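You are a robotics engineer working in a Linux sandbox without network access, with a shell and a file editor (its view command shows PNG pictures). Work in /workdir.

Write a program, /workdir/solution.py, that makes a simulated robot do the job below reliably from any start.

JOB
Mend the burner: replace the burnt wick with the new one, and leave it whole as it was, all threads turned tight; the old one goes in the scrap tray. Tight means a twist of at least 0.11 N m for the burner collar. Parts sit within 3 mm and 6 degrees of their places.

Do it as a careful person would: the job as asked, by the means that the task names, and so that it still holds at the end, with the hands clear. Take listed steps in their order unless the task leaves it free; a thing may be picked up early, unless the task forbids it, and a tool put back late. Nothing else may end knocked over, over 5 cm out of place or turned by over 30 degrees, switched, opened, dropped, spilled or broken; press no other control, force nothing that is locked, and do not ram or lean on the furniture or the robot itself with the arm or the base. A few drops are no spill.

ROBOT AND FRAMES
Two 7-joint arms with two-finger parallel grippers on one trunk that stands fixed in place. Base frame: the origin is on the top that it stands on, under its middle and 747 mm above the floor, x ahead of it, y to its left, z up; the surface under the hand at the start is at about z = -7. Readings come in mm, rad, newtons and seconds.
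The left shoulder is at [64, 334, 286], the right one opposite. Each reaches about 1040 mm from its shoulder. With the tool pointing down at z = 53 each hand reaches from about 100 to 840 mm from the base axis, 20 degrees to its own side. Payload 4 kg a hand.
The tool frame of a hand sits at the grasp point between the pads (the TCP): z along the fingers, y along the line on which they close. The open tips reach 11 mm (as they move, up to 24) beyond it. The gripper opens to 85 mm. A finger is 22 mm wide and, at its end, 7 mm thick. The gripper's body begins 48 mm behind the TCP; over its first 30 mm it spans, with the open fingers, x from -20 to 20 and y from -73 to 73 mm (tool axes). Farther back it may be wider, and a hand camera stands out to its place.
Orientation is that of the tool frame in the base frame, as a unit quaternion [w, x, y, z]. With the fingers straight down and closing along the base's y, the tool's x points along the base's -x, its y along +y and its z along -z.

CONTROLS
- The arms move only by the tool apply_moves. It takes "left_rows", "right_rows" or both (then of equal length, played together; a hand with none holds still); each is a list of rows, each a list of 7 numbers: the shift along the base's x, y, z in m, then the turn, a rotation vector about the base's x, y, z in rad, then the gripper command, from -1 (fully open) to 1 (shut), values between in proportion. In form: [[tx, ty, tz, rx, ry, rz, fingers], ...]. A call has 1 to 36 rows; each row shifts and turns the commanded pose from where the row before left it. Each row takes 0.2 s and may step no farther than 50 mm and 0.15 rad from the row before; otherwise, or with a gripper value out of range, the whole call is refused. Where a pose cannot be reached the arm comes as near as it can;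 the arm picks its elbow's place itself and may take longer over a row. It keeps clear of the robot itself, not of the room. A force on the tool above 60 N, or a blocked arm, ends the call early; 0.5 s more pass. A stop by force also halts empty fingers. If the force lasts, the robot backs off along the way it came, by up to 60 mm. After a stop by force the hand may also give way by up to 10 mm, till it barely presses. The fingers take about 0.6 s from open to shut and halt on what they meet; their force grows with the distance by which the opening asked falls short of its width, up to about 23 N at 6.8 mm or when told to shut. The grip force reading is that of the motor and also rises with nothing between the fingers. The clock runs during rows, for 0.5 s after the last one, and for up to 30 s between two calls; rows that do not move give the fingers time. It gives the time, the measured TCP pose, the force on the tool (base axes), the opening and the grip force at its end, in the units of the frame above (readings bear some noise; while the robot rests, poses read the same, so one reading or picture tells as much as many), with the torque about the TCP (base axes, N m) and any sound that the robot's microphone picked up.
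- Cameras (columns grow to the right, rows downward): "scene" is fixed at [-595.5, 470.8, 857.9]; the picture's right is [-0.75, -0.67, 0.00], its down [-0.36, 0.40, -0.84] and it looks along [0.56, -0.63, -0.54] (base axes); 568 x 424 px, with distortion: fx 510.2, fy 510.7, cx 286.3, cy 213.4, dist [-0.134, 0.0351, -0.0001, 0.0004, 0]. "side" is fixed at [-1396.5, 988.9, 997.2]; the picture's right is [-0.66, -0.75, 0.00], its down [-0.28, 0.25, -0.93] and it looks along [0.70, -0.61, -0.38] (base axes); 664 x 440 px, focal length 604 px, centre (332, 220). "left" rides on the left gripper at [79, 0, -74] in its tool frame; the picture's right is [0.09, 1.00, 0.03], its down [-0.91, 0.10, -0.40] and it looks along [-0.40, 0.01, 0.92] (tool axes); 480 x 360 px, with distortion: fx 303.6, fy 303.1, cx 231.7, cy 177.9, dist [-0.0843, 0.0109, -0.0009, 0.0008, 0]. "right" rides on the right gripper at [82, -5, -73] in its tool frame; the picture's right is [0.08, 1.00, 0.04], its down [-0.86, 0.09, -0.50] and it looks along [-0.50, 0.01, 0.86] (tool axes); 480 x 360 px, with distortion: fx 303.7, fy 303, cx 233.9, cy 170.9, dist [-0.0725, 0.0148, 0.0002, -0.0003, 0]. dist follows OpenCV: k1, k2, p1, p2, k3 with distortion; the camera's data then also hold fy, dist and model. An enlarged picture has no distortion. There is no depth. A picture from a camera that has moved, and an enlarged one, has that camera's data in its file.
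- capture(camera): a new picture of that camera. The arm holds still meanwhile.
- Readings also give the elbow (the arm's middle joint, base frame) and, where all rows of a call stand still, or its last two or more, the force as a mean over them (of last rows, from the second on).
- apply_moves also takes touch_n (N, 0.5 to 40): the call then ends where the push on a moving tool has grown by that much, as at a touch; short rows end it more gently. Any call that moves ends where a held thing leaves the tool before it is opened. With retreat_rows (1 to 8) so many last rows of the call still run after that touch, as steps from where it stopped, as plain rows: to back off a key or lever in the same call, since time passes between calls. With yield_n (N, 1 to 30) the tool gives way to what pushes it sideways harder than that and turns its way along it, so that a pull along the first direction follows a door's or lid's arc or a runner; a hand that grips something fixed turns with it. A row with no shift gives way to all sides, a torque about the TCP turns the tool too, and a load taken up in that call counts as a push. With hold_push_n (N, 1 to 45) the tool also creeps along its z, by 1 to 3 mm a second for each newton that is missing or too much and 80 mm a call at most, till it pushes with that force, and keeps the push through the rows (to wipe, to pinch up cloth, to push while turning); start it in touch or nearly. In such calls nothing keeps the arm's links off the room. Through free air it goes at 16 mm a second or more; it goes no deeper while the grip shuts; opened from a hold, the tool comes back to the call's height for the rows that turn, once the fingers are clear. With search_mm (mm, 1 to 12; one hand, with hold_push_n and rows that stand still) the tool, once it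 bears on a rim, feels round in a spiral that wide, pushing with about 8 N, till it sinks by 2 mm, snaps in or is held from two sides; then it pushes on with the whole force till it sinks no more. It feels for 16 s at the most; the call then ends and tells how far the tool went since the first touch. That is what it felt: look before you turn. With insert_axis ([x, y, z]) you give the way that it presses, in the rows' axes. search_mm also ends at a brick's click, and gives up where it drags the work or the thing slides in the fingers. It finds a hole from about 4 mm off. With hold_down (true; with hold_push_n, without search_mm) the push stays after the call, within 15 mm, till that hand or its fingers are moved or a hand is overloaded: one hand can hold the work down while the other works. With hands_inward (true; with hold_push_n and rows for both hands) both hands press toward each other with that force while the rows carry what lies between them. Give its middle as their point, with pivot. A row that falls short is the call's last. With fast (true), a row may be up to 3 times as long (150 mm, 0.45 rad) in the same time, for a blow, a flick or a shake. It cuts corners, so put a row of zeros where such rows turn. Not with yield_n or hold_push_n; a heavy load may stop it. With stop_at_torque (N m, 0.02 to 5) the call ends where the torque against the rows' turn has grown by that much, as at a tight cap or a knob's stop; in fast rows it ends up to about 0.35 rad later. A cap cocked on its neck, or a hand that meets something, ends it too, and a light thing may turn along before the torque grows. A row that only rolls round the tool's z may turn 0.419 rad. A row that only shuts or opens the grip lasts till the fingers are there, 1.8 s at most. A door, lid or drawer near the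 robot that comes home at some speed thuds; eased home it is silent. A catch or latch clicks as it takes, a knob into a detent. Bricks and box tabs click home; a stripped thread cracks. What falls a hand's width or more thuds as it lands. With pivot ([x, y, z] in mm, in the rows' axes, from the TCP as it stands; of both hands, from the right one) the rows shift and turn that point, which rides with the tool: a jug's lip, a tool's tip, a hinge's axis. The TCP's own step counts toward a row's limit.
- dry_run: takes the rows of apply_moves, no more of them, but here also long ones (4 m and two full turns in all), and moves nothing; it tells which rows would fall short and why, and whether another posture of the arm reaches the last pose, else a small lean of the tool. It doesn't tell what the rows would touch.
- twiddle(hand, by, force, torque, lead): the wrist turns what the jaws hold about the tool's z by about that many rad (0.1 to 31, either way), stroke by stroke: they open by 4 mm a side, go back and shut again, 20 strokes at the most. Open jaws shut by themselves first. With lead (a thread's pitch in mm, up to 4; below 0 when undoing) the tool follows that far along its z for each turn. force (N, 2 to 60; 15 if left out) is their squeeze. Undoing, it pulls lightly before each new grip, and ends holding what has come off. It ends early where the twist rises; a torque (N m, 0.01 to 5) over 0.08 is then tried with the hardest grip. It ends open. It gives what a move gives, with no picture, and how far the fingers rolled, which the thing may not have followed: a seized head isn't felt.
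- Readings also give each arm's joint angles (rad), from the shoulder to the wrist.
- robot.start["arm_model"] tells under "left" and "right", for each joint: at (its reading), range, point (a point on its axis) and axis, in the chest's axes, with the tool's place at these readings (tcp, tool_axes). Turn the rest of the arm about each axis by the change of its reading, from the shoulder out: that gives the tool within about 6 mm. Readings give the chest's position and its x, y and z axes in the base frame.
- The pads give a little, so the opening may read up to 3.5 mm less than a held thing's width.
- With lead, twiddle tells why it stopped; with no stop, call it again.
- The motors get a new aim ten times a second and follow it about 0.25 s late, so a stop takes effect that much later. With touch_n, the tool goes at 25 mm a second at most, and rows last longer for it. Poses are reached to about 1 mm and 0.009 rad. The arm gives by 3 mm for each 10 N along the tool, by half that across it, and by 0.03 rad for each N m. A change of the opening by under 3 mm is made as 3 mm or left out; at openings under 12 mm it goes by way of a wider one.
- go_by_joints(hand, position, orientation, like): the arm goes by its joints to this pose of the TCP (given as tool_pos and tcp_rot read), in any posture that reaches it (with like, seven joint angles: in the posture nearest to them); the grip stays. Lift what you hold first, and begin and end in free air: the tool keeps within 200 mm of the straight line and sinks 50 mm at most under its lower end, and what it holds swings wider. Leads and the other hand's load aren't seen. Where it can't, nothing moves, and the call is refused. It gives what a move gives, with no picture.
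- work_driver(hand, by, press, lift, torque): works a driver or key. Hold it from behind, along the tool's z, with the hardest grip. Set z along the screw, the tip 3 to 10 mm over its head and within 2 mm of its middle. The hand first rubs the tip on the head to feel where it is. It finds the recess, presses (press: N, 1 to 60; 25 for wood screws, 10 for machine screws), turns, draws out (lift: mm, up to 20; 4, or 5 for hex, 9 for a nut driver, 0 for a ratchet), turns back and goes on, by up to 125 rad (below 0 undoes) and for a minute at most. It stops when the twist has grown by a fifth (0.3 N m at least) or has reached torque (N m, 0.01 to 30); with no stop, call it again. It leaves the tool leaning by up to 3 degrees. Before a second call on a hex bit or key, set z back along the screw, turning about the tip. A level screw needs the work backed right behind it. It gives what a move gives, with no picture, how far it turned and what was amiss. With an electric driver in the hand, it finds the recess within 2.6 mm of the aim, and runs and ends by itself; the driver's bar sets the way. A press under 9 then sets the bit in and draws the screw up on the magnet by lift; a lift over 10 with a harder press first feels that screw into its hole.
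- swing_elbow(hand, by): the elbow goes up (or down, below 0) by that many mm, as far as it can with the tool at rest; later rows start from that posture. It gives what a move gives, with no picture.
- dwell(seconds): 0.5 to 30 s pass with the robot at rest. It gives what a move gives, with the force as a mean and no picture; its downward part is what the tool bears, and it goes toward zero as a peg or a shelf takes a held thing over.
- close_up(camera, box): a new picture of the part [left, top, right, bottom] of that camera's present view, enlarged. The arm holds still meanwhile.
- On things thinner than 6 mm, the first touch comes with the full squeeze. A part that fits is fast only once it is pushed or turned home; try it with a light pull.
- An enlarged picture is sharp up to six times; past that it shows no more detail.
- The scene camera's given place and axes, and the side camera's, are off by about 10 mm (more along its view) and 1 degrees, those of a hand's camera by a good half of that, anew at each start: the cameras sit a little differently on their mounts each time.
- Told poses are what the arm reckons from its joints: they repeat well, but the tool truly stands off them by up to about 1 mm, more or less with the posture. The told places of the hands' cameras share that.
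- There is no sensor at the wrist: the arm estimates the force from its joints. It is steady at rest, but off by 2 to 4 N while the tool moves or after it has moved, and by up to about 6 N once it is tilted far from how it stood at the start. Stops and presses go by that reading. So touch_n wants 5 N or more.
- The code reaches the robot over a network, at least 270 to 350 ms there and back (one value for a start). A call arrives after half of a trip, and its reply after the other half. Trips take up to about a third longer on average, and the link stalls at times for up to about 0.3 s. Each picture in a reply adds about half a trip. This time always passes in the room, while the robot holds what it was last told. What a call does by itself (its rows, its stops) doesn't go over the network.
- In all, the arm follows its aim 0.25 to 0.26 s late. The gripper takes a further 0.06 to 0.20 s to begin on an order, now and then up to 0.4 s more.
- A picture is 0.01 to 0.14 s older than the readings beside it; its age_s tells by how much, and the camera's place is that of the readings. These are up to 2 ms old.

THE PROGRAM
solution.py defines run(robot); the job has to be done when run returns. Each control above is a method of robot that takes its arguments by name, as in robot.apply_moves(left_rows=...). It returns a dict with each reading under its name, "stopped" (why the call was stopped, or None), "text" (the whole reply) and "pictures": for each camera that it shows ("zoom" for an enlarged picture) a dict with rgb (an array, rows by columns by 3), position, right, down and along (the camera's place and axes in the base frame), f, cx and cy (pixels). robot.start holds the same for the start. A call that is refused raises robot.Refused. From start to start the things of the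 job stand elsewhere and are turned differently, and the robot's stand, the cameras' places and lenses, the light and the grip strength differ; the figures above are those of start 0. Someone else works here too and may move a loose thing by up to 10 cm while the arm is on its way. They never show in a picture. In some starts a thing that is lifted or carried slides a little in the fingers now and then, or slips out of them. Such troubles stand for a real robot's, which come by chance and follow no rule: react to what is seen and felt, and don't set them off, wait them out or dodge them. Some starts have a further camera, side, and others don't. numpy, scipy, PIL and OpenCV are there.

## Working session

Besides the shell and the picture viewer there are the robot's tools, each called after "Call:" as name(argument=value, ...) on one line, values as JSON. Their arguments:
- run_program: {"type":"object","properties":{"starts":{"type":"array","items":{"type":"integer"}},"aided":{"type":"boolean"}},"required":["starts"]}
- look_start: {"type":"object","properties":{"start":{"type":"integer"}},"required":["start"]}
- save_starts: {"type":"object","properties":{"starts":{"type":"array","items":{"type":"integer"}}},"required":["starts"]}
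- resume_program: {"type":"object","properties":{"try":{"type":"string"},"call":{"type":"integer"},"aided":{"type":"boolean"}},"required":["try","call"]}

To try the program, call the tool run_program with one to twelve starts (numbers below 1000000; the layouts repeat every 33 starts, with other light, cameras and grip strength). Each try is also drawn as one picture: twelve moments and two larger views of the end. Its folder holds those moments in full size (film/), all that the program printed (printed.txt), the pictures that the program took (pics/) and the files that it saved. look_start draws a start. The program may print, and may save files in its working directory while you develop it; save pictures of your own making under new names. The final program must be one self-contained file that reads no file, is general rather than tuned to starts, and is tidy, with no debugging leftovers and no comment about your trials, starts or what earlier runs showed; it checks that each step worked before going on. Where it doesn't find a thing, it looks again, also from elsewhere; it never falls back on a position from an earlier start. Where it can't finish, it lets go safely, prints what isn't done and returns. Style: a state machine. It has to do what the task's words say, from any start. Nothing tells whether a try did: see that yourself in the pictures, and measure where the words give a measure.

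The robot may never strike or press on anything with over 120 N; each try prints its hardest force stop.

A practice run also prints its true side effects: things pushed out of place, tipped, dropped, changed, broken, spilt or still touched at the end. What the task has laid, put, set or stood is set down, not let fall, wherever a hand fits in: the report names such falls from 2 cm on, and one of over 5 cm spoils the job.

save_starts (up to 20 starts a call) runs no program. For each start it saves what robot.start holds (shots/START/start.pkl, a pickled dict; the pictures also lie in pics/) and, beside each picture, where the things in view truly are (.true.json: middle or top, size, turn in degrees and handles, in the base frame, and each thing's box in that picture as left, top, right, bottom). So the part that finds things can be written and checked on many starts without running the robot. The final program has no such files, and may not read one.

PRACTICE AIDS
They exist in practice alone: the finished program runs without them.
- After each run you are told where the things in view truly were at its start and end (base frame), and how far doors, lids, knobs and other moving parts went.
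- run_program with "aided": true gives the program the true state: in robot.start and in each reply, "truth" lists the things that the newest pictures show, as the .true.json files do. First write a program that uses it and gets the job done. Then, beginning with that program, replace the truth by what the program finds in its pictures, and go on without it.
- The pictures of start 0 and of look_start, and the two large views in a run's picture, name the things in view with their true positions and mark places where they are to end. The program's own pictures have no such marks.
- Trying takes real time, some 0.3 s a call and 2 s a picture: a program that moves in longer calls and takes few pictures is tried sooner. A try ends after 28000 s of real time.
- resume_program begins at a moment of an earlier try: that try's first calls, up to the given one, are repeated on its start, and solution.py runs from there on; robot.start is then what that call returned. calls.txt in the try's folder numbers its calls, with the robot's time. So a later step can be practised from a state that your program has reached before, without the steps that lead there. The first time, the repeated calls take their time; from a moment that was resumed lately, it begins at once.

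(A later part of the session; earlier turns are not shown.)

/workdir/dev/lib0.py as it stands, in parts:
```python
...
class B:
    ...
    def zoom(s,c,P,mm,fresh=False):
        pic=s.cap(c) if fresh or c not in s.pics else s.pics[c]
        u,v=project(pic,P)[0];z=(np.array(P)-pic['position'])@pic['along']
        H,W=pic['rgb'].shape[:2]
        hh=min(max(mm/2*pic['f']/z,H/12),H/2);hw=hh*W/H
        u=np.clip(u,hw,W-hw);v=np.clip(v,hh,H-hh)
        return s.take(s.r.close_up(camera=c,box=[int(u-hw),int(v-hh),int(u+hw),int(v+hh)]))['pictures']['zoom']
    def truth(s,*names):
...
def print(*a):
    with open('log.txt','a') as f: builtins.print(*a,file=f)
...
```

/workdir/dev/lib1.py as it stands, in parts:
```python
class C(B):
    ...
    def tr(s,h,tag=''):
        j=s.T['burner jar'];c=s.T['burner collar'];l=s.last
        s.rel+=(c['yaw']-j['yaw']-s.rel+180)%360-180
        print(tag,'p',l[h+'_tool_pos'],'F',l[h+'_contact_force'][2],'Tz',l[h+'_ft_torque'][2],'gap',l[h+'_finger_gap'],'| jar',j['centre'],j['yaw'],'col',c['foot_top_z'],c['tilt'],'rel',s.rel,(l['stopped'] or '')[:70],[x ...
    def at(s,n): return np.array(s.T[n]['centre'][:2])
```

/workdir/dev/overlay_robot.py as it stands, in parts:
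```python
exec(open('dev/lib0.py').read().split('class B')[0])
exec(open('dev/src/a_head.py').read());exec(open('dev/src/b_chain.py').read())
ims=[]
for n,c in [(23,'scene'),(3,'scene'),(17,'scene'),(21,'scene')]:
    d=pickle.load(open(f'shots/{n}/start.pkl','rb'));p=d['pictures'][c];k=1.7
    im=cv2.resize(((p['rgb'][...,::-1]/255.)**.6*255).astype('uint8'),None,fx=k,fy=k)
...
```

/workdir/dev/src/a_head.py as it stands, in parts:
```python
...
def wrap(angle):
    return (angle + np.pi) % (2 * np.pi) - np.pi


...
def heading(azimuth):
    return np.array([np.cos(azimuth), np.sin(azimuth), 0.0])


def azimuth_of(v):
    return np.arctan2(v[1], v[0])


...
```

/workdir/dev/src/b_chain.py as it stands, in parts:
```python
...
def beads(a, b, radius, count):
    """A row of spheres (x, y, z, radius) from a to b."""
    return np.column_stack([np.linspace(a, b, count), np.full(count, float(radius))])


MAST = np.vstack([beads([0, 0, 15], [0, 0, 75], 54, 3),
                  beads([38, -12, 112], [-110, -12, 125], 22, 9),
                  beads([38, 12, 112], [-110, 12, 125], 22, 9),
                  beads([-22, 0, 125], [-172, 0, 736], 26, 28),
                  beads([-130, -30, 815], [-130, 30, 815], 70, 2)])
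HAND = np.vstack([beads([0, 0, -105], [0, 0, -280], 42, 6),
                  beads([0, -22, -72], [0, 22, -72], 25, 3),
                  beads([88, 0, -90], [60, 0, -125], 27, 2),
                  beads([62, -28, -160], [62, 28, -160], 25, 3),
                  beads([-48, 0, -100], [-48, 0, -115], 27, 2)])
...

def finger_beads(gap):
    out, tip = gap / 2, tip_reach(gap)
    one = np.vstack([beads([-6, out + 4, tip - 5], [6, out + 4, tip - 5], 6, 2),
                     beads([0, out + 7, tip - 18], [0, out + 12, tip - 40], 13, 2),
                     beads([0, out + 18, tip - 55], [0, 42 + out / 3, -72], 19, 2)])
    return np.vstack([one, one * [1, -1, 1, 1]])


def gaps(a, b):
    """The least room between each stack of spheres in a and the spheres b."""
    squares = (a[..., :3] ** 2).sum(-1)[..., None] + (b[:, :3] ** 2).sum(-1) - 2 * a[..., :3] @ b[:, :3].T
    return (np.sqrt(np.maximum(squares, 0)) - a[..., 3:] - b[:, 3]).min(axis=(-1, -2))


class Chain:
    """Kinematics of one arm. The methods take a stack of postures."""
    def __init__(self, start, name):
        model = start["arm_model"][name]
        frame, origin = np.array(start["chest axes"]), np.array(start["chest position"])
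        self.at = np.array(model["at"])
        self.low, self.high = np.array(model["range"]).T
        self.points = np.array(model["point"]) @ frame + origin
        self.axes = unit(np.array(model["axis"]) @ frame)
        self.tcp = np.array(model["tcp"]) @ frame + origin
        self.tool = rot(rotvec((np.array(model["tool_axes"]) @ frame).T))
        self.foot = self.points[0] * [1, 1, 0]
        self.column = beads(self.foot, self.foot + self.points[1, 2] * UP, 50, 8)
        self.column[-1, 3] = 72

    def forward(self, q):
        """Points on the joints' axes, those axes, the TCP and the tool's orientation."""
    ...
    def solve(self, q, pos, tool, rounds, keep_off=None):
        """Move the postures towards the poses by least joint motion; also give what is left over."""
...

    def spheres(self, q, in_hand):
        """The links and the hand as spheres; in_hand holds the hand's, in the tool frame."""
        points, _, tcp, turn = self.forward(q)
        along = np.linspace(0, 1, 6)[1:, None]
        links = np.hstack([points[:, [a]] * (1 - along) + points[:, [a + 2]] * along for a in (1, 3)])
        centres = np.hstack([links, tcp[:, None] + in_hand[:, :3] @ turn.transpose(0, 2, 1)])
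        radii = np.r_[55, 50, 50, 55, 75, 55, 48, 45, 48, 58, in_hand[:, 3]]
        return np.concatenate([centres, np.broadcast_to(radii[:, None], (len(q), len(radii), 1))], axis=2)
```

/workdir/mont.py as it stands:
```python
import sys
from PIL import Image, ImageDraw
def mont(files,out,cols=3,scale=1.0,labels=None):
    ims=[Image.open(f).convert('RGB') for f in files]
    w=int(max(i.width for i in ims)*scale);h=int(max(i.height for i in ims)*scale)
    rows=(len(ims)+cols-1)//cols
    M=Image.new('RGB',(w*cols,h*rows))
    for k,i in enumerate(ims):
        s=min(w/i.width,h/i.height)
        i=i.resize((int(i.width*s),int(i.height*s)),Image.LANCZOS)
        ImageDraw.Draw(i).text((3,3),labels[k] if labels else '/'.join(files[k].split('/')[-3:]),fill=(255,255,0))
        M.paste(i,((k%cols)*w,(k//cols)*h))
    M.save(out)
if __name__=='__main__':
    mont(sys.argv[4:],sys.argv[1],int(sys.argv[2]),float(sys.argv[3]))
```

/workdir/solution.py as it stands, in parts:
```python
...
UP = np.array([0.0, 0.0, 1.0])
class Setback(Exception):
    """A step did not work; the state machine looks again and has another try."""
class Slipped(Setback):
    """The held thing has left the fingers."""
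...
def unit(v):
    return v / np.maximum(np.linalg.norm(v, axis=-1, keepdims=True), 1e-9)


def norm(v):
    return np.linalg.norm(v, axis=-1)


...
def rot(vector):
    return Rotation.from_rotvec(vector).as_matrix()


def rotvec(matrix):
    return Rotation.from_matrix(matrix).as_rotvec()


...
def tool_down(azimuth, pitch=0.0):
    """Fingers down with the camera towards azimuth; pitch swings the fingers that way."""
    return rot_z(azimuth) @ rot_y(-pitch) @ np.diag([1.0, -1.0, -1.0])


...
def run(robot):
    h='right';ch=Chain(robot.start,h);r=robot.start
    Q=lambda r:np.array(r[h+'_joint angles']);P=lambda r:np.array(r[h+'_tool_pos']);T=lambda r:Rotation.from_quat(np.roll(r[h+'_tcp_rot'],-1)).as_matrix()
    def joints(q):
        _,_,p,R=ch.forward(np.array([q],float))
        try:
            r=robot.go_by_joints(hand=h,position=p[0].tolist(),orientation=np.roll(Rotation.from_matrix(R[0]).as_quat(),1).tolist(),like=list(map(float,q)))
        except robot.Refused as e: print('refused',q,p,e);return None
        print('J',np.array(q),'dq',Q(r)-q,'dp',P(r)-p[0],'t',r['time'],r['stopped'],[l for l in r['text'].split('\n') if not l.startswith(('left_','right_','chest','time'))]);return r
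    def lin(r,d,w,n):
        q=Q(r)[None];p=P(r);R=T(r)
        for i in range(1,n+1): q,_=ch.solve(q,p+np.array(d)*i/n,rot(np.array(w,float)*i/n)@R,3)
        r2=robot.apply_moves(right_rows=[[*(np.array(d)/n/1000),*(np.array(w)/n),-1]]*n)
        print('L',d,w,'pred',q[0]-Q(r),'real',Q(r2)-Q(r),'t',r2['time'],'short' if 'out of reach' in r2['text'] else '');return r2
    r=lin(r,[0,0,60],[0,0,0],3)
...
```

```bash
cd /workdir
python - <<'E'
import re
s=open('dev/src/b_chain.py').read()
s=s.replace("""        self.column = beads(self.foot, self.foot + self.points[1, 2] * UP, 50, 8)
        self.column[-1, 3] = 72
""","""        self.column = beads(self.foot, self.foot + self.points[1, 2] * UP, 50, 9)
""")
i=s.index("    def spheres(self")
s=s[:i]+'''    def spheres(self, q, in_hand):
        """Shoulder and upper arm, elbow and forearm, and hand as three stacks of spheres."""
        points, axes, tcp, tool = self.forward(q)
        along, across = np.linspace(0, 1, 7)[1:-1, None], np.array([[-24.0], [24.0]])
        parts = [np.hstack([points[:, [j]] + across * axes[:, [j]],
                            points[:, [j]] * (1 - along) + points[:, [j + 2]] * along]) for j in (1, 3)]
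        parts[1] = np.hstack([parts[1], points[:, [5]] + across * axes[:, [5]]])
        upper, fore = (np.pad(part, ((0, 0), (0, 0), (0, 1)), constant_values=52) for part in parts)
        return upper, fore, carried(in_hand, tcp, tool)
'''
s=s.replace('''def gaps(a, b):
    """The least room between each stack of spheres in a and the spheres b."""
    squares = (a[..., :3] ** 2).sum(-1)[..., None] + (b[:, :3] ** 2).sum(-1) - 2 * a[..., :3] @ b[:, :3].T
    return (np.sqrt(np.maximum(squares, 0)) - a[..., 3:] - b[:, 3]).min(axis=(-1, -2))
''','''def carried(spheres, tcp, tool):
    """Spheres given in the tool frame, at each of a stack of poses."""
    placed = np.repeat(spheres[None], len(tcp), axis=0)
    placed[..., :3] = tcp[:, None] + spheres[:, :3] @ tool.transpose(0, 2, 1)
    return placed


def room_between(a, b):
    """The least room between two sets of spheres, or between stacks of such sets."""
    b = np.swapaxes(b, -1, -2)
    squares = ((a[..., :3] ** 2).sum(-1, keepdims=True) + (b[..., :3, :] ** 2).sum(-2, keepdims=True)
               - 2 * a[..., :3] @ b[..., :3, :])
    return (np.sqrt(np.maximum(squares, 0)) - a[..., 3:] - b[..., 3:, :]).min(axis=(-1, -2))
''')
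open('dev/src/b_chain.py','w').write(s)
E
cat > dev/src/c_room.py <<'E'


# ---------------------------------------------------------------- the surroundings

class Room:
    """The table's height, points seen on things, and the places that are still unknown."""

    CELL, SPAN, TALLEST, AMPLE = 20.0, 1700.0, 310.0, 45.0

    def __init__(self):
        self.table = -5.0
        self.solids = {}
        self.set_points(np.zeros((0, 3)))
        line = np.arange(-self.SPAN, self.SPAN, self.CELL) + self.CELL / 2
        self.cells = np.stack(np.meshgrid(line, line, [0.0], indexing="ij"), -1)[:, :, 0]
        self.no_wall = np.zeros(self.cells.shape[:2], bool)
        self.seen = np.zeros(self.cells.shape[:2], bool)

    def set_points(self, points):
        self.points, self.tree = points, cKDTree(points)

    def forget_round(self, centre, radius):
        self.set_points(self.points[norm((self.points - centre)[:, :2]) > radius])

    def open_up(self, a, b, radius):
        """There is no wall within the radius of the line from a to b."""
        for point in np.linspace(a, b, 8):
            self.no_wall |= norm((self.cells - point)[..., :2]) < radius

    def cell(self, points):
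        index = ((points[..., :2] + self.SPAN) / self.CELL).astype(int)
        return index[..., 0], index[..., 1]

    def clearance(self, spheres, ignore=()):
        """The least room, up to AMPLE, that each of a stack of sets of spheres has."""
        cell = self.cell(spheres)
        roof = np.where(self.no_wall[cell], np.where(self.seen[cell], self.table, self.TALLEST), 2000)
        room = np.minimum(spheres[..., 2] - spheres[..., 3] - roof, self.AMPLE)
        low = spheres[..., 2] - spheres[..., 3] < self.TALLEST + 2 * self.AMPLE
        near = self.tree.query(spheres[low][:, :3], distance_upper_bound=55 + self.AMPLE)[0]
        room[low] = np.minimum(room[low], near - spheres[low][:, 3])
        solids = [MAST] + [solid for name, solid in self.solids.items() if name not in ignore]
        return np.minimum(room.min(-1), room_between(spheres, np.vstack(solids)))
E
cat > dev/src/d_arm.py <<'E'


# ---------------------------------------------------------------- moving an arm

class Arm:
    """One arm with its gripper and camera."""

    def __init__(self, robot, name, room):
        self.robot, self.name, self.room = robot, name, room
        self.chain = Chain(robot.start, name)
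        self.random = np.random.default_rng(1)
        self.whim = 0.0
        self.load = np.zeros((0, 4))
        self.opening = 85.0
        self.mount = np.zeros(6)
        self.read(robot.start)
        self.aim, self.aim_tool = self.pos, self.tool
        camera = robot.start["pictures"][name]
        self.eye = (camera["position"] - self.pos) @ self.tool
        self.gaze = unit(camera["along"] - 0.15 * camera["down"]) @ self.tool
        room.solids[name + " column"] = self.chain.column
        room.open_up(self.chain.foot, self.chain.foot, 450)
        room.open_up(self.chain.foot, self.pos, 130)

    def read(self, reply):
        self.reply = reply
        self.pos = np.array(reply[self.name + "_tool_pos"], float)
        self.tool = Rotation.from_quat(np.roll(reply[self.name + "_tcp_rot"], -1)).as_matrix()
        self.q = np.array(reply[self.name + "_joint angles"], float)
        self.gap = reply[self.name + "_finger_gap"]
        self.force = np.array(reply[self.name + "_contact_force"], float)
        self.torque = np.array(reply[self.name + "_ft_torque"], float)
        self.room.solids[self.name] = np.hstack(self.chain.spheres(self.q[None], self.shape()))[0]

    def shape(self, gap=None):
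        return np.vstack([HAND, finger_beads(self.gap if gap is None else gap), self.load])

    def clearance(self, q, shape, ignore=()):
        upper, fore, hand = self.chain.spheres(q, shape)
        room = self.room.clearance(np.hstack([upper[:, 4:], fore, hand]), (self.name, *ignore))
        return np.minimum(room, room_between(hand, upper))

    # ---- straight moves

    def play(self, steps, **options):
        """Play rows of (shift, turn). True if a touch ended them."""
        grip = float(np.clip(1 - 2 * self.opening / 85, -1, 1))
        for first in range(0, len(steps), 36):
            part = np.array(steps[first:first + 36], float)
            rows = [[*(step[:3] / 1000).tolist(), *step[3:].tolist(), grip] for step in part]
            self.read(self.robot.apply_moves(**{self.name + "_rows": rows}, **options))
            stopped = self.reply["stopped"] or ("out of reach" if "out of reach" in self.reply["text"] else "")
            if "left the tool" in stopped:
                self.aim, self.aim_tool = self.pos, self.tool
                raise Slipped("the held thing left the fingers")
            if stopped and "touch_n" in options and "touch" in stopped:
                way = unit(part[:, :3].sum(0))
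                self.aim = self.aim + way * ((self.pos - self.aim) @ way)
                return True
            if stopped:
                self.aim, self.aim_tool = self.pos, self.tool
                raise Setback(stopped)
            self.aim = self.aim + part[:, :3].sum(0)
            self.aim_tool = rot(part[:, 3:].sum(0)) @ self.aim_tool
        return False

    def move(self, pos, tool=None, step=25.0, **options):
        shift = pos - self.aim
        turn = np.zeros(3) if tool is None else rotvec(tool @ self.aim_tool.T)
        count = int(np.ceil(max(norm(shift) / step, norm(turn) / 0.14, 1)))
        return self.play([np.r_[shift, turn] / count] * count, **options)

    def shift(self, by, **options):
        return self.move(self.aim + by, **options)

    def grip(self, opening):
        if abs(opening - self.opening) > 0.5:
            self.opening = opening
            self.play([np.zeros(6)])

    # ---- choosing a posture, and getting there

    def choose(self, routes, costs, shape, ignore=()):
        """Of routes (lists of poses joined by straight moves), the best one that the arm can follow.

        Gives its index, the posture to begin it in and its whole cost, or None.
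        """
        if not routes:
            return None
        pos, tool = (np.array([[pose[k] for pose in route] for route in routes]) for k in (0, 1))
        poses = [(pos[:, 0], tool[:, 0])]
        for k in range(1, pos.shape[1]):
            shift, turn = pos[:, k] - pos[:, k - 1], rotvec(tool[:, k] @ tool[:, k - 1].transpose(0, 2, 1))
            count = int(np.ceil(max(norm(shift).max() / 35, norm(turn).max() / 0.3, 1)))
            poses += [(pos[:, k - 1] + shift * part, rot(turn * part) @ tool[:, k - 1])
                      for part in np.linspace(0, 1, count + 1)[1:]]
        room = np.min([self.room.clearance(carried(shape, *pose), (self.name, *ignore)) for pose in poses], axis=0)
        costs = np.array(costs, float) + self.whim * self.random.random(len(routes))
        order = [i for i in np.argsort(costs + self.crowding(room)) if room[i] > 0]
        for first in range(0, len(order), 36):
            index = np.repeat(order[first:first + 36], 30)
            q = self.random.uniform(self.chain.low, self.chain.high, (len(index), 7)) * [1, .5, .7, 1, .7, 1, 1]
            q[::30] = self.q
            q, miss = self.chain.solve(q, pos[index, 0], tool[index, 0], 24, keep_off=0.12)
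            begin, margin, space = q, np.full(len(q), 0.5), np.full(len(q), Room.AMPLE)
            good = miss < 1e-3
            for pose in poses:
                index, begin, q, margin, space = (a[good] for a in (index, begin, q, margin, space))
                if not len(q):
                    break
                last, (q, miss) = q, self.chain.solve(q, pose[0][index], pose[1][index], 2)
                margin = np.minimum(margin, self.chain.margin(q))
                space = np.minimum(space, self.clearance(q, shape, ignore))
                good = (miss < 0.03) & (margin > 0.08) & (space > 0) & (np.abs(q - last).max(1) < 0.5)
            else:
                if good.any():
                    elbow = self.chain.forward(q)[0][:, 3, 2]
                    total = (costs[index] + self.crowding(space) + 8 * (0.5 - margin) ** 2
                             + (np.maximum(600 - elbow, 0) / 200) ** 2 + 0.12 * norm(begin - self.q))
                    best = np.argmin(np.where(good, total, np.inf))
                    return index[best], begin[best], total[best]
        return None

    @staticmethod
    def crowding(room):
        return 2 * (1 - np.clip(room / 25, 0, 1)) ** 2

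    def joint_path(self, goal):
        """Postures that lead to the goal with room to spare, by two random trees."""
        shape = self.shape()
        ends = np.array([self.q, goal])
        at_ends = self.clearance(ends, shape) - 2

        def free(a, b):
            q = np.linspace(a, b, int(np.abs(b - a).max() / 0.05) + 2)
            need = np.minimum((at_ends + 40 * norm(q[:, None] - ends)).min(1), 25)
            return (self.clearance(q, shape) >= need).all()

        if free(*ends):
            return list(ends)
        trees = [[[ends[0]]], [[ends[1]]]]
        for turn in range(1500):
            mine, other = trees[turn % 2], trees[1 - turn % 2]
            wish = ends[0] + self.random.random() * (goal - ends[0]) + self.random.normal(0, 0.3 + turn / 500, 7)
            wish = np.clip(wish, self.chain.low + 0.12, self.chain.high - 0.12)
            branch = min(mine, key=lambda b: norm(b[-1] - wish))
            new = branch[-1] + (wish - branch[-1]) * min(1, self.random.uniform(0.2, 1.5) / norm(wish - branch[-1]))
            if not free(branch[-1], new):
                continue
            mine.append(branch + [new])
            meet = min(other, key=lambda b: norm(b[-1] - new))
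            if free(new, meet[-1]):
                rest = (mine[-1] + meet[::-1])[::1 - 2 * (turn % 2)]
                path = [rest[0]]
                while len(rest) > 1:
                    far = next((k for k in range(len(rest) - 1, 1, -1) if free(rest[0], rest[k])), 1)
                    rest = rest[far:]
                    path.append(rest[0])
                return path
        raise Setback("there is no free way for the %s arm" % self.name)

    def travel(self, goal, pose=None):
        """Go by the joints to a posture, in hops that are short enough to keep to the checked path."""
        if pose is not None and np.abs(goal - self.q).max() < 0.06:
            self.move(*pose)
            return
        path = self.joint_path(goal)
        hops = np.vstack([np.linspace(a, b, int(np.abs(b - a)[:6].max() / 0.8) + 2)[1:]
                          for a, b in zip(path, path[1:])])
        _, _, tcps, tools = self.chain.forward(hops)
        if pose is not None:
            tcps[-1], tools[-1] = pose
        for q, tcp, tool in zip(hops, tcps, tools):
            quaternion = np.roll(Rotation.from_matrix(tool).as_quat(), 1)
            try:
                self.read(self.robot.go_by_joints(hand=self.name, position=tcp.tolist(),
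                                                  orientation=quaternion.tolist(), like=q.tolist()))
            except self.robot.Refused as refusal:
                raise Setback(str(refusal))
            self.aim, self.aim_tool = (self.pos, self.tool) if self.reply["stopped"] else (tcp, tool)
            if self.reply["stopped"]:
                raise (Slipped if "left the tool" in self.reply["stopped"] else Setback)(self.reply["stopped"])

    def begin(self, routes, costs, shape=None, ignore=()):
        """Go to the start of the best of the routes and give its index."""
        choice = self.choose(routes, costs, self.shape() if shape is None else shape, ignore)
        if choice is None:
            raise Setback("the %s arm has no room or reach for this step" % self.name)
        self.travel(choice[1], routes[choice[0]][0])
        return choice[0]

    def park(self):
        """Stand upright, turned away from the other arm."""
        goal = np.array([-1.3, -0.15, 0.0, 1.25, 0.0, 1.85, 0.0])
        if np.abs(goal - self.q).max() > 0.2:
            self.travel(goal)

    # ---- looking

    def viewing(self, point, distance, azimuth, pitch):
        """The pose in which the camera has the point in the clear part of its picture."""
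        tool = tool_down(azimuth, pitch)
        return point - tool @ (self.eye + distance * self.gaze), tool

    def look(self):
        reply = self.robot.capture(camera=self.name)
        return View(reply["pictures"][self.name], self)
E
cat > dev/src/e_view.py <<'E'


# ---------------------------------------------------------------- pictures

class View:
    """An undistorted picture of a hand's camera."""

    def __init__(self, picture, arm):
        self.f, self.centre = picture["f"], np.array([picture["cx"], picture["cy"]])
        self.rgb = np.ascontiguousarray(picture["rgb"], np.uint8)
        self.size = np.array(self.rgb.shape[1::-1])
        if picture.get("dist") is not None:
            lens = self.matrix() * [[1, 1, 1], [1, picture["fy"] / self.f, 1], [1, 1, 1]]
            maps = cv2.initUndistortRectifyMap(lens, np.array(picture["dist"], float), None, self.matrix(),
                                               tuple(self.size.tolist()), cv2.CV_32FC1)
            self.rgb = cv2.remap(self.rgb, *maps, cv2.INTER_CUBIC, borderMode=cv2.BORDER_REPLICATE)
        self.told_pos = np.array(picture["position"], float)
        self.told_axes = rot(rotvec(np.column_stack([picture["right"], picture["down"], picture["along"]])))
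        self.tcp, self.tool, self.gap = arm.pos, arm.tool, arm.gap
        self.correct(arm.mount)

    def correct(self, mount):
        """Allow for how the camera truly sits: a shift and a turn in its own axes."""
        self.pos = self.told_pos + self.told_axes @ mount[:3]
        self.axes = self.told_axes @ rot(mount[3:])

    def matrix(self):
        return np.array([[self.f, 0, self.centre[0]], [0, self.f, self.centre[1]], [0, 0, 1.0]])

    def project(self, points):
        local = (points - self.pos) @ self.axes
        return self.f * local[..., :2] / np.maximum(local[..., 2:], 1.0) + self.centre

    def rays(self, pixels):
        flat = (pixels - self.centre) / self.f
        return flat @ self.axes[:, :2].T + self.axes[:, 2]

    def at_height(self, pixels, z):
        rays = self.rays(pixels)
        return self.pos + rays * ((z - self.pos[2]) / np.minimum(rays[..., 2], -0.05))[..., None]
E
cat > dev/rec.py <<'E'


# ================= dev recorder (not part of the final program)
import pickle, builtins, traceback, time as _time
np.set_printoptions(precision=2, suppress=True, linewidth=220)
def log(*a):
    with open('log.txt', 'a') as f: builtins.print(*a, file=f)
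class Recorder:
    def __init__(s, robot):
        s._r = robot; s.Refused = robot.Refused; s.start = robot.start; s.calls = [('start', {}, s.strip(robot.start))]; s.T = {}
        s.note(robot.start)
    def strip(s, r):
        r = dict(r)
        if r.get('pictures'): r['pictures'] = {k: {a: b for a, b in v.items() if a != 'rgb'} for k, v in r['pictures'].items()}
        return r
    def note(s, r):
        for t in r.get('truth') or []: s.T[t['name']] = t
    def __getattr__(s, name):
        f = getattr(s._r, name)
        def call(**k):
            try: r = f(**k)
            except s.Refused as e:
                s.calls.append((name, k, str(e))); log('  REFUSED', name, str(e)[:200]); raise
            s.calls.append((name, k, s.strip(r))); s.note(r)
            return r
        return call
    def save(s):
        pickle.dump(s.calls, open('record.pkl', 'wb'))
_inner_run = run
def run(robot):
    global REC
    REC = Recorder(robot)
    try: _inner_run(REC)
    except Exception:
        log(traceback.format_exc()); print('CRASH', traceback.format_exc()[-300:])
    finally:
        REC.save(); log('cpu', _time.process_time())
E
cat > dev/t2.py <<'E'

def run(robot):
    room=Room();arms={n:Arm(robot,n,room) for n in('left','right')}
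    for a in arms.values():
        a.grip(85); a.move(np.r_[a.pos[:2],390]) if a.pos[2]<385 else None
    for a in arms.values(): a.park()
    for y in (330,100,-130,-360,-590):
        a=arms['left' if y>0 else 'right']
        arms['right' if y>0 else 'left'].park()
        lean=np.arctan2(-a.gaze[0],a.gaze[2])
        opts=list(itertools.product((600,540,480),(np.pi/2,-np.pi/2),(0,.15,.3)))
        routes=[]
        for d,az,more in opts:
            p,R=a.viewing(np.array([290.,y,room.table]),d,az,lean+more)
            routes.append([(p+[40,0,0],R),(p,R),(p+[0,40,0],R)])
        t=_time.process_time()
        i=a.begin(routes,[(600-d)/60+more*6 for d,az,more in opts])
        log(y,opts[i],a.q,'plan s',_time.process_time()-t,len(REC.calls))
        for k,pose in enumerate(routes[i]):
            if k: a.move(*pose)
            a.look()
E
cat > dev/build.sh <<'E'
#!/bin/sh
cd /workdir; cat dev/src/*.py "$@" > solution.py; python -m py_compile solution.py
E
chmod +x dev/build.sh; dev/build.sh dev/t2.py dev/rec.py
```

```text
(no output)
```

Call:
run_program(starts=[0,21], aided=true)

```text
start 0: the program ran to its end; ended at 95 s after 49 calls; force stops 0; side effects: none; picture: runs/017_start0/film.png
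truly, at the start (base frame, mm): burner jar middle [45.0, -189.0, 28.0], turned -104.0 degrees; new wick middle [-9.0, -544.0, 2.0], turned 118.0 degrees; wind guard middle [45.0, -189.0, 69.0], turned -104.0 degrees; snuffer cap middle [45.0, -189.0, 91.0], turned -104.0 degrees; scrap tray top [193.0, -90.0, -3.0], turned -104.0 degrees; leaflet middle [435.0, -317.0, 131.0], turned -77.0 degrees; mould carton middle [626.0, 137.0, 31.0], turned -100.0 degrees; thumb nut middle [449.0, 185.0, 17.0], turned -41.0 degrees; rubber pad middle [329.0, 167.0, 9.0], turned -44.0 degrees; thumb nut middle [413.0, 216.0, 17.0], turned -41.0 degrees; wooden block middle [329.0, 167.0, -1.0], turned -44.0 degrees
truly, at the end (base frame, mm): burner jar middle [45.0, -189.0, 28.0], turned -104.0 degrees; new wick middle [-9.0, -544.0, 2.0], turned 118.0 degrees; wind guard middle [45.0, -189.0, 69.0], turned -104.0 degrees; snuffer cap middle [45.0, -189.0, 91.0], turned -104.0 degrees; scrap tray top [193.0, -90.0, -3.0], turned -104.0 degrees

start 21: the program ran to its end; ended at 87 s after 48 calls; force stops 0; side effects: none; picture: runs/017_start21/film.png
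truly, at the start (base frame, mm): burner jar middle [177.0, 200.0, 31.0], turned 56.0 degrees; new wick middle [171.0, 69.0, 8.0], turned -170.0 degrees; wind guard middle [177.0, 200.0, 68.0], turned 56.0 degrees; snuffer cap middle [177.0, 200.0, 88.0], turned 56.0 degrees; scrap tray top [107.0, -126.0, 4.0], turned 115.0 degrees
truly, at the end (base frame, mm): burner jar middle [177.0, 200.0, 31.0], turned 56.0 degrees; new wick middle [171.0, 69.0, 8.0], turned -170.0 degrees; wind guard middle [177.0, 200.0, 68.0], turned 56.0 degrees; snuffer cap middle [177.0, 200.0, 88.0], turned 56.0 degrees; burner collar middle [177.0, 200.0, 61.0], turned 56.0 degrees; scrap tray top [107.0, -126.0, 4.0], turned 115.0 degrees
```

```bash
cd /workdir; for d in $(ls -d runs/017*); do cat $d/log.txt; done; df -h . | tail -1
```

```text
330 (540, 1.5707963267948966, 0) [-1.48 -0.47 -1.19  1.45 -0.18  1.78 -1.31] plan s 0.19152342099999997 12
100 (600, -1.5707963267948966, 0) [-1.4   0.07 -1.8   1.28 -0.18  1.77  1.13] plan s 0.2122128740000001 19
-130 (600, 1.5707963267948966, 0) [ 0.7  -0.08  0.51  1.39 -0.34  1.74  1.31] plan s 0.21412560000000003 30
-360 (600, -1.5707963267948966, 0) [ 2.3   0.15  2.11  1.37  0.26  1.91 -1.67] plan s 0.18105068199999996 38
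-590 (600, -1.5707963267948966, 0) [ 1.25  0.3   2.15  1.4  -0.02  1.62 -0.69] plan s 0.17471247999999995 45
cpu 1.986720522
330 (600, 1.5707963267948966, 0) [-1.59 -0.43 -1.31  1.23 -0.1   1.93 -1.33] plan s 0.14942562999999998 12
100 (600, -1.5707963267948966, 0) [ 0.29 -0.08  0.    1.38 -0.32  1.74  1.21] plan s 0.19143790799999993 20
-130 (600, 1.5707963267948966, 0) [ 1.89 -0.29  1.31  1.33 -0.01  1.7   1.01] plan s 0.209502713 31
-360 (540, 1.5707963267948966, 0) [ 1.58 -0.66  1.22  1.43  0.31  1.81  1.26] plan s 0.15869099199999992 37
-590 (600, -1.5707963267948966, 0) [ 1.31  0.32  2.29  1.43 -0.05  1.63 -0.61] plan s 0.16173970299999985 44
cpu 1.915593253
/dev/vda        252G  1.6G   80G   2% /
```

```bash
cd /workdir; F=""; for d in runs/017_start0 runs/017_start21; do F="$F $(ls $d/pics/*.png | grep -v 000_ | awk 'NR%3==2')"; done; python mont.py pics/m1.png 5 0.8 $F
```

```text
(no output)
```

View /workdir/pics/m1.png

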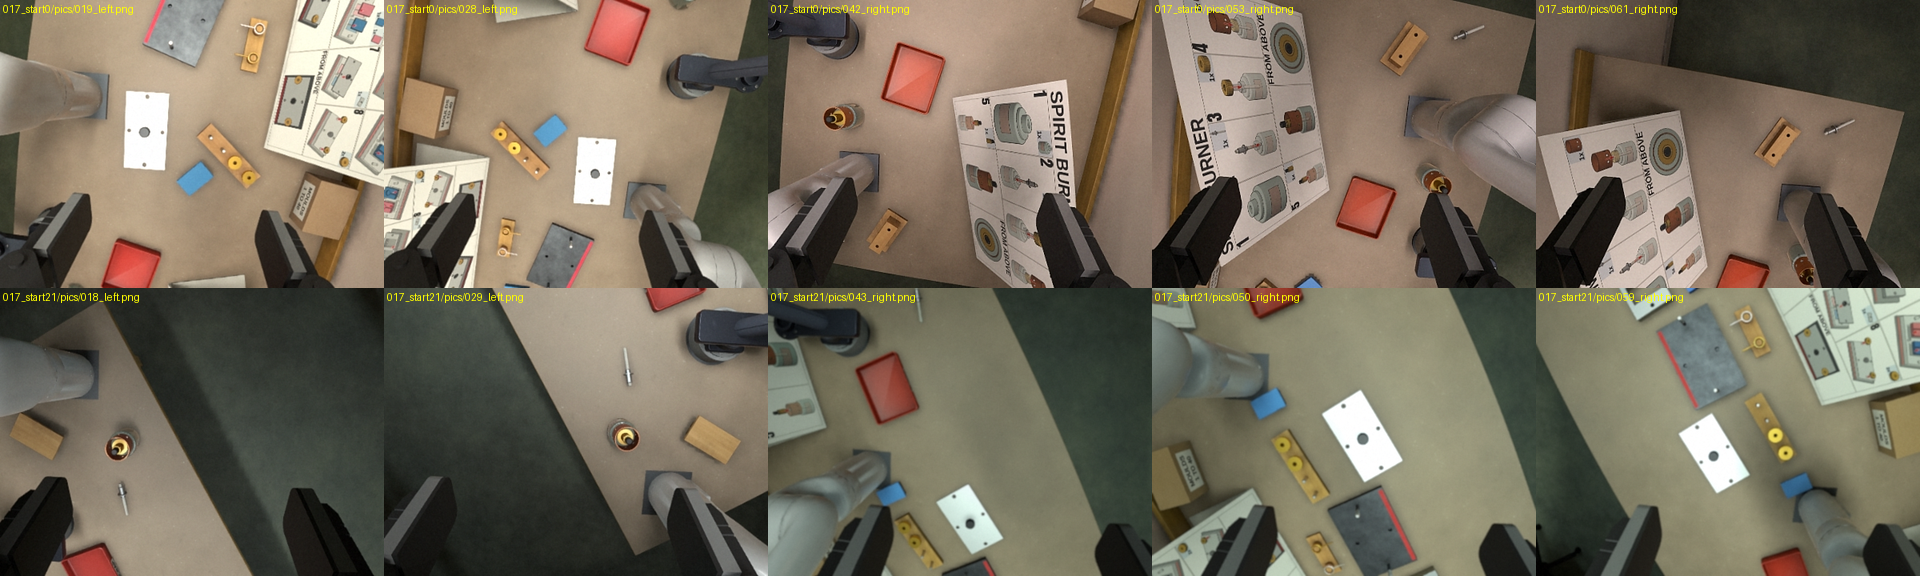

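```bash
cd /workdir; cat >> dev/src/e_view.py <<'E'

    def covered(self, spheres):
        """The pixels that the spheres hide."""
        mask = np.zeros(self.rgb.shape[:2], np.uint8)
        local = (spheres[:, :3] - self.pos) @ self.axes
        for pixel, place, radius in zip(self.project(spheres[:, :3]), local, spheres[:, 3]):
            if place[2] > 1.3 * radius and place[2] > 0.5 * norm(place):
                size = self.f * radius * norm(place) / place[2] ** 2
                cv2.circle(mask, tuple(np.round(pixel).astype(int).tolist()), int(size), 1, -1)
        return mask > 0

    def fingers(self):
        return self.covered(carried(finger_beads(self.gap, 4), self.tcp[None], self.tool[None])[0])

    def shows(self, points, hidden, border=4):
        """Which points lie in the picture and outside its hidden pixels."""
        pixels = np.round(self.project(points)).astype(int)
        inside = ((pixels >= border) & (pixels < self.size - border)).all(-1)
        pixels = np.clip(pixels, 0, self.size - 1)
        return inside & ~hidden[pixels[..., 1], pixels[..., 0]]


def stereo_points(view, others):
    """Points on the edges in a view, matched in views from beside it by sweeping level planes."""
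    def detail(rgb):
        grey = np.sqrt(rgb.astype(np.float32).mean(2) + 8)
        return cv2.GaussianBlur(grey, (0, 0), 0.8) - cv2.GaussianBlur(grey, (0, 0), 2.5)

    def window(image):
        return cv2.blur(image, (7, 7))

    mine, theirs = detail(view.rgb), [detail(other.rgb) for other in others]
    energy = window(mine * mine)
    baseline = max(norm(other.pos - view.pos) for other in others)
    inverse = np.arange(1e-6, 1 / max(view.pos[2] - 350, 130), 0.7 / (view.f * baseline))
    to_ray = view.axes @ np.linalg.inv(view.matrix())
    match = np.zeros((len(inverse), *mine.shape), np.float32)
    for k, w in enumerate(inverse):
        for other, image in zip(others, theirs):
            homography = other.matrix() @ other.axes.T @ (np.eye(3) - w * np.outer(view.pos - other.pos, UP)) @ to_ray
            warped = cv2.warpPerspective(image, homography, mine.shape[::-1],
                                         flags=cv2.INTER_LINEAR | cv2.WARP_INVERSE_MAP)
            match[k] += window(mine * warped) / (energy + window(warped * warped) + 2e-4)
    slope = np.hypot(*np.gradient(mine))
    rows, cols = np.nonzero((match.max(0) > 0.85) & (slope > np.maximum(0.02, window(slope))) & ~view.fingers())
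    scores = match[:, rows, cols]
    best = np.clip(scores.argmax(0), 1, len(inverse) - 2)
    before, peak, after = (scores[best + k, np.arange(len(best))] for k in (-1, 0, 1))
    rival = np.where(np.abs(np.arange(len(inverse))[:, None] - best) > 4, scores, 0).max(0)
    level = best + np.clip(0.5 * (after - before) / np.maximum(2 * peak - before - after, 1e-6), -0.5, 0.5)
    found = np.column_stack([cols, rows, level])[peak - rival > 0.15]
    found = found[cKDTree(found).query_ball_point(found, 6, return_length=True) >= 14]
    return view.at_height(found[:, :2], view.pos[2] - 1 / np.interp(found[:, 2], np.arange(len(inverse)), inverse))
E
python - <<'E'
s=open('/workdir/dev/src/b_chain.py').read()
s=s.replace("def finger_beads(gap):","def finger_beads(gap, count=2):").replace("6, 2),\n                     beads([0, out + 7","6, count),\n                     beads([0, out + 7").replace("13, 2),","13, count),").replace("19, 2)])","19, count)])")
open('/workdir/dev/src/b_chain.py','w').write(s)
E
cat > dev/off.py <<'E'
"""offline helpers: exec the sections, load recordings"""
import glob,pickle,sys,time,os,json
for _f in sorted(glob.glob('/workdir/dev/src/*.py')): exec(compile(open(_f).read(),_f,'exec'))
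np.set_printoptions(precision=2,suppress=True,linewidth=220)
class FakeArm:
    def __init__(s,r,h):
        s.name=h;s.pos=np.array(r[h+'_tool_pos'],float);s.tool=Rotation.from_quat(np.roll(r[h+'_tcp_rot'],-1)).as_matrix();s.gap=r[h+'_finger_gap'];s.mount=np.zeros(6)
def calls(d):
    C=pickle.load(open(d+'/record.pkl','rb'))
    files=sorted((f for f in glob.glob(d+'/pics/*.png') if not os.path.basename(f).startswith('000_')),key=lambda f:int(os.path.basename(f).split('_')[0]))
    i=0
    for n,(name,k,r) in enumerate(C):
        if isinstance(r,dict) and r.get('pictures'):
            for c,p in r['pictures'].items():
                if n==0: p['file']=f'{d}/pics/000_{c}.png'
                else: p['file']=files[i];i+=1;assert p['file'].endswith(c+'.png'),(p['file'],c)
    return C
def views(d):
    out=[];state={};T={}
    for n,(name,k,r) in enumerate(calls(d)):
        if not isinstance(r,dict): continue
        state.update(r)
        for t in r.get('truth') or []: T[t['name']]=t
        if n and r.get('pictures') and k['camera'] in('left','right'):
            p=dict(list(r['pictures'].values())[0]);p['rgb']=cv2.imread(p['file'])[...,::-1]
            v=View(p,FakeArm(state,k['camera']));v.hand=k['camera'];v.zoomed=name=='close_up';v.n=n;v.truth=dict(T);v.state=dict(state);v.file=p['file'];out.append(v)
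    return out
def tile(ims,cols,out='/workdir/pics/m1.png'):
    h=max(i.shape[0] for i in ims);w=max(i.shape[1] for i in ims);rows=(len(ims)+cols-1)//cols
    M=np.zeros((h*rows,w*cols,3),np.uint8)
    for k,i in enumerate(ims): M[k//cols*h:k//cols*h+i.shape[0],k%cols*w:k%cols*w+i.shape[1]]=i
    cv2.imwrite(out,M[...,::-1])
def label(im,t,y=12,c=(255,255,0)):
    cv2.putText(im,str(t),(3,y),0,.42,(0,0,0),3);cv2.putText(im,str(t),(3,y),0,.42,c,1);return im
def topmap(P,k=0.5):
    im=np.zeros((int(1100*k),int(1700*k),3),np.uint8);P=P[np.argsort(P[:,2])]
    u=((700-P[:,1])*k).astype(int);v=((850-P[:,0])*k).astype(int);ok=(u>=0)&(u<im.shape[1])&(v>=0)&(v<im.shape[0])
    col=cv2.applyColorMap((np.sqrt(np.clip(P[:,2]+10,0,330)/330)*255).astype('uint8')[:,None],cv2.COLORMAP_TURBO)[:,0,::-1]
    im[v[ok],u[ok]]=col[ok];return cv2.dilate(im,np.ones((2,2)))
E
cat > dev/o1.py <<'E'
exec(open('/workdir/dev/off.py').read())
ims=[]
for d in sys.argv[1:]:
    V=views(d);P=[]
    for i in range(0,15,3):
        t=time.time();P.append(stereo_points(V[i+1],[V[i],V[i+2]]));print(len(P[-1]),round(time.time()-t,1),end='; ')
    P=np.vstack(P);ims.append(label(topmap(P[P[:,2]>-40]),d))
    a=np.hstack([np.where(v.fingers()[...,None],v.rgb//2+[0,60,0],v.rgb) for v in (V[1],V[7])]).astype('uint8');ims.append(cv2.resize(a,None,fx=.88,fy=.88))
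tile(ims,2)
E
python dev/o1.py runs/017*
```

```text
20189 0.7; 16270 0.4; 14879 0.5; 13536 0.4; 12109 0.4; 6484 0.5; 6575 0.5; 12052 0.4; 12667 0.6; 17173 0.5; 
```

View /workdir/pics/m1.png

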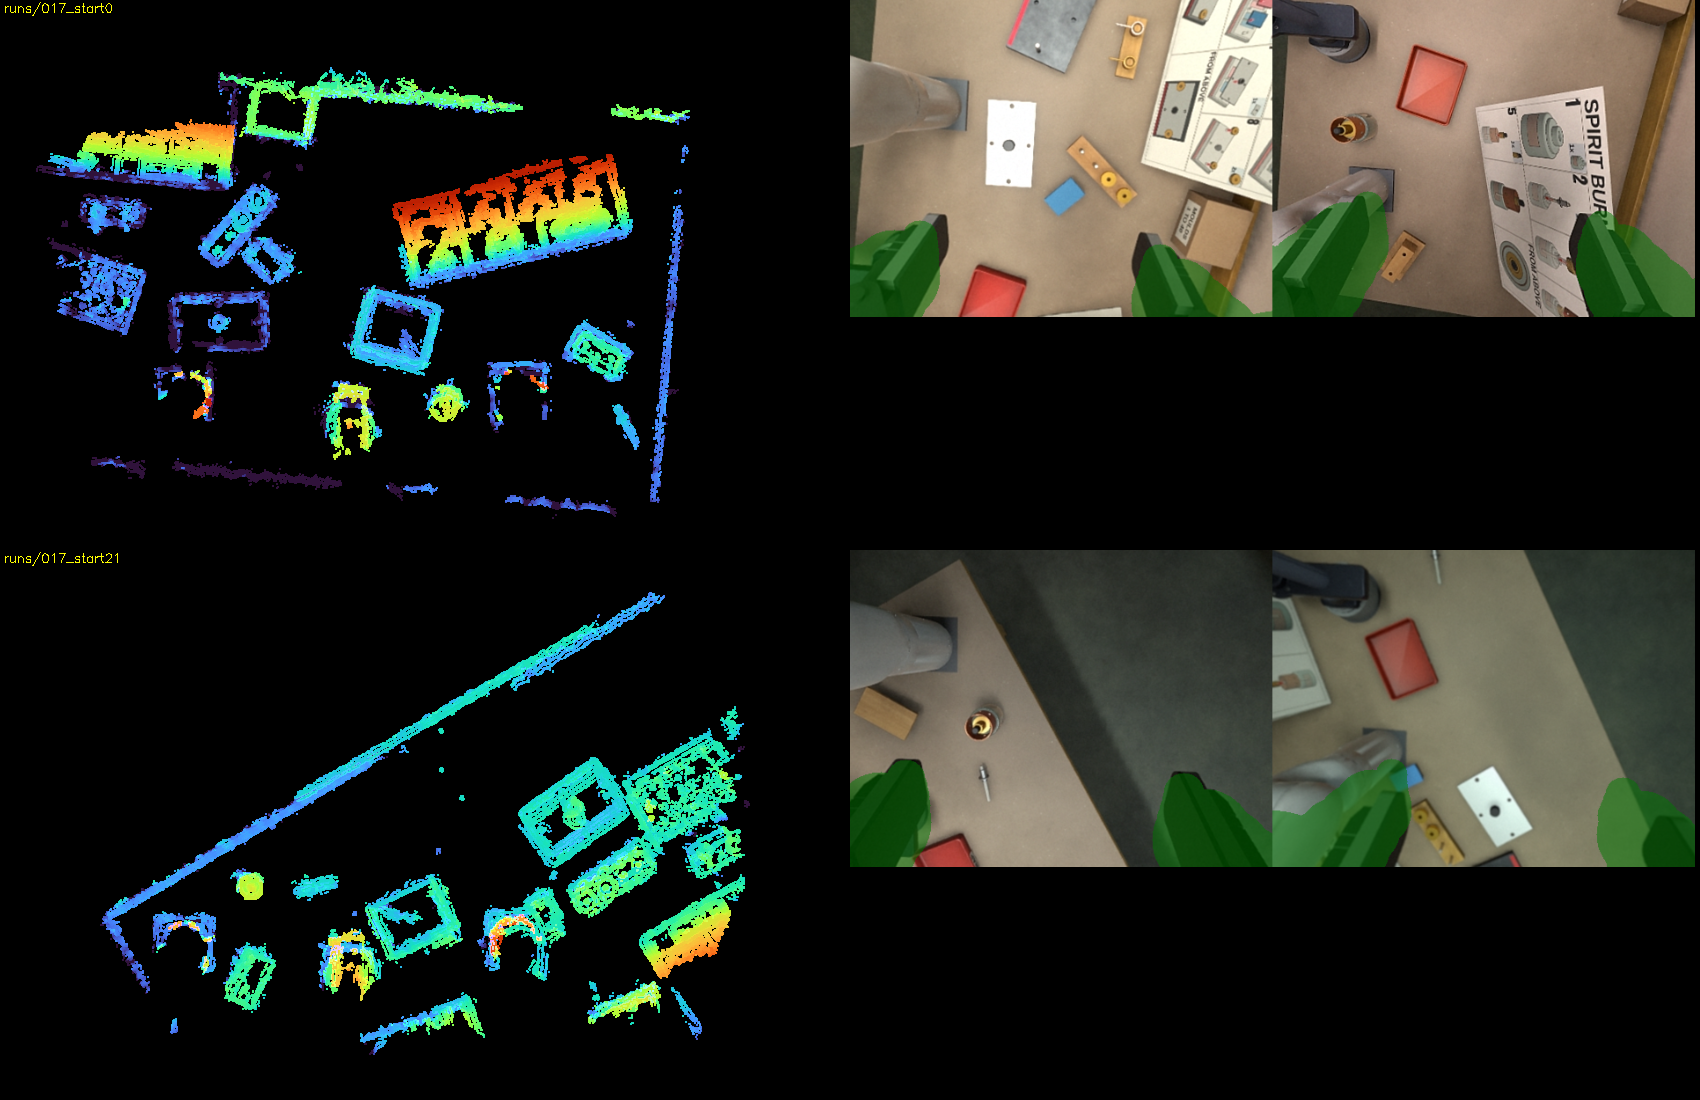

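```bash
cd /workdir; python - <<'E'
s=open('/workdir/dev/src/d_arm.py').read()
s=s.replace('''        camera = robot.start["pictures"][name]
        self.eye = (camera["position"] - self.pos) @ self.tool
        self.gaze = unit(camera["along"] - 0.15 * camera["down"]) @ self.tool
''','''        self.first_view = View(robot.start["pictures"][name], self)
        self.eye = (self.first_view.pos - self.pos) @ self.tool
        self.gaze = unit(self.first_view.axes @ [0, -0.15, 1]) @ self.tool
        self.plumb = np.arctan2(-self.gaze[0], self.gaze[2])
''')
s+='''
    def look_closely(self, points):
        """An enlarged picture that holds the points."""
        camera = self.first_view
        pixels = camera.project((points - self.pos) @ self.tool @ camera.tool.T + camera.tcp)
        low, high = np.clip([pixels.min(0), pixels.max(0)], 0, camera.size)
        half = camera.size * np.clip(((high - low) / camera.size).max(), 1 / 6, 1) / 2
        if half[0] > 0.42 * camera.size[0]:
            return self.look()
        middle = np.clip((low + high) / 2, half, camera.size - half)
        box = np.round(np.r_[middle - half, middle + half]).astype(int).tolist()
        return View(self.robot.close_up(camera=self.name, box=box)["pictures"]["zoom"], self)
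'''
open('/workdir/dev/src/d_arm.py','w').write(s)
E
cat > dev/t2.py <<'E'

def scan(room,arms,a,point,dists,azs):
    opts=list(itertools.product(dists,azs,(0,.2,-.2,.45,-.45)))
    routes=[]
    for d,az,more in opts:
        p,R=a.viewing(point,d,az,a.plumb+more)
        routes.append([(p+[d/15,0,0],R),(p,R),(p+[0,d/15,0],R)])
    i=a.begin(routes,[abs(dists[0]-d)/60+abs(more)*6 for d,az,more in opts])
    V=[]
    for k,pose in enumerate(routes[i]):
        if k: a.move(*pose)
        V.append(a.look())
    P=stereo_points(V[1],[V[0],V[2]]);P=P[(P[:,2]>room.table+10)&(P[:,2]<340)]
    P=P[np.unique(np.round(P/5),axis=0,return_index=True)[1]]
    P=P[room_between(np.c_[P,np.zeros(len(P))][:,None],np.vstack([MAST,*room.solids.values()]))>22]
    room.set_points(np.vstack([room.points,P]))
    room.seen|=V[1].shows(room.cells+UP*min(220,opts[i][0]/3),V[1].fingers())
    log('scan',point,opts[i],a.q,len(REC.calls))
def run(robot):
    room=Room();arms={n:Arm(robot,n,room) for n in('left','right')}
    for a in arms.values():
        a.grip(85); a.move(np.r_[a.pos[:2],390]) if a.pos[2]<385 else None
    def use(n):
        arms['left' if n=='right' else 'right'].park();return arms[n]
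    for y in (100,-130,-360,-590):
        scan(room,arms,use('left' if y>0 else 'right'),np.array([290.,y,room.table]),(600,540,480),(np.pi/2,-np.pi/2))
    T=REC.T;AZ=np.arange(12)*np.pi/6
    def arm_for(p):
        d={n:norm((p-a.chain.foot)[:2]) for n,a in arms.items()}
        a=use(min(d,key=lambda n:abs(d[n]-450)));room.open_up(a.chain.foot,p,200);return a
    for n,k in(('scrap tray','top'),('new wick','centre'),('burner jar','centre')):
        p=np.array(T[n][k]);a=arm_for(p)
        try:
            if not room.seen[norm((room.cells-p)[...,:2])<110].all(): scan(room,arms,a,p,(520,470),AZ)
            scan(room,arms,a,p,(300,360,440),AZ)
            if n=='new wick': a.look_closely(p+65*np.vstack([np.eye(3)[:2],-np.eye(3)[:2]]))
        except Setback as e: log(n,e)
    z0=T['burner jar']['foot_top_z'][0];p[2]=z0
    box=p+np.array(list(itertools.product((-32,32),(-32,32),(10,120))))
    for h,off,pitch,az0 in[(240,0,0,0),(240,0,0,2.1),(240,0,0,4.2),(145,0,0,4.2),(145,0,0,2.1),(145,0,0,0),(190,70,0,1),(190,-70,0,1),(190,0,.5,3)]:
        azs=np.arange(24)*np.pi/12
        routes=[[(p+UP*h+off*heading(z+np.pi/2)-100*pitch*heading(z),tool_down(z,pitch))] for z in azs]
        try:
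            i=a.begin(routes,3*abs(wrap(azs-az0-azimuth_of(p-a.chain.foot)+2.1)));a.look_closely(box);log('cal',h,off,azs[i],a.q)
        except Setback as e: log(h,e)
    a.shift(UP*100)
E
dev/build.sh dev/t2.py dev/rec.py
```

```text
(no output)
```

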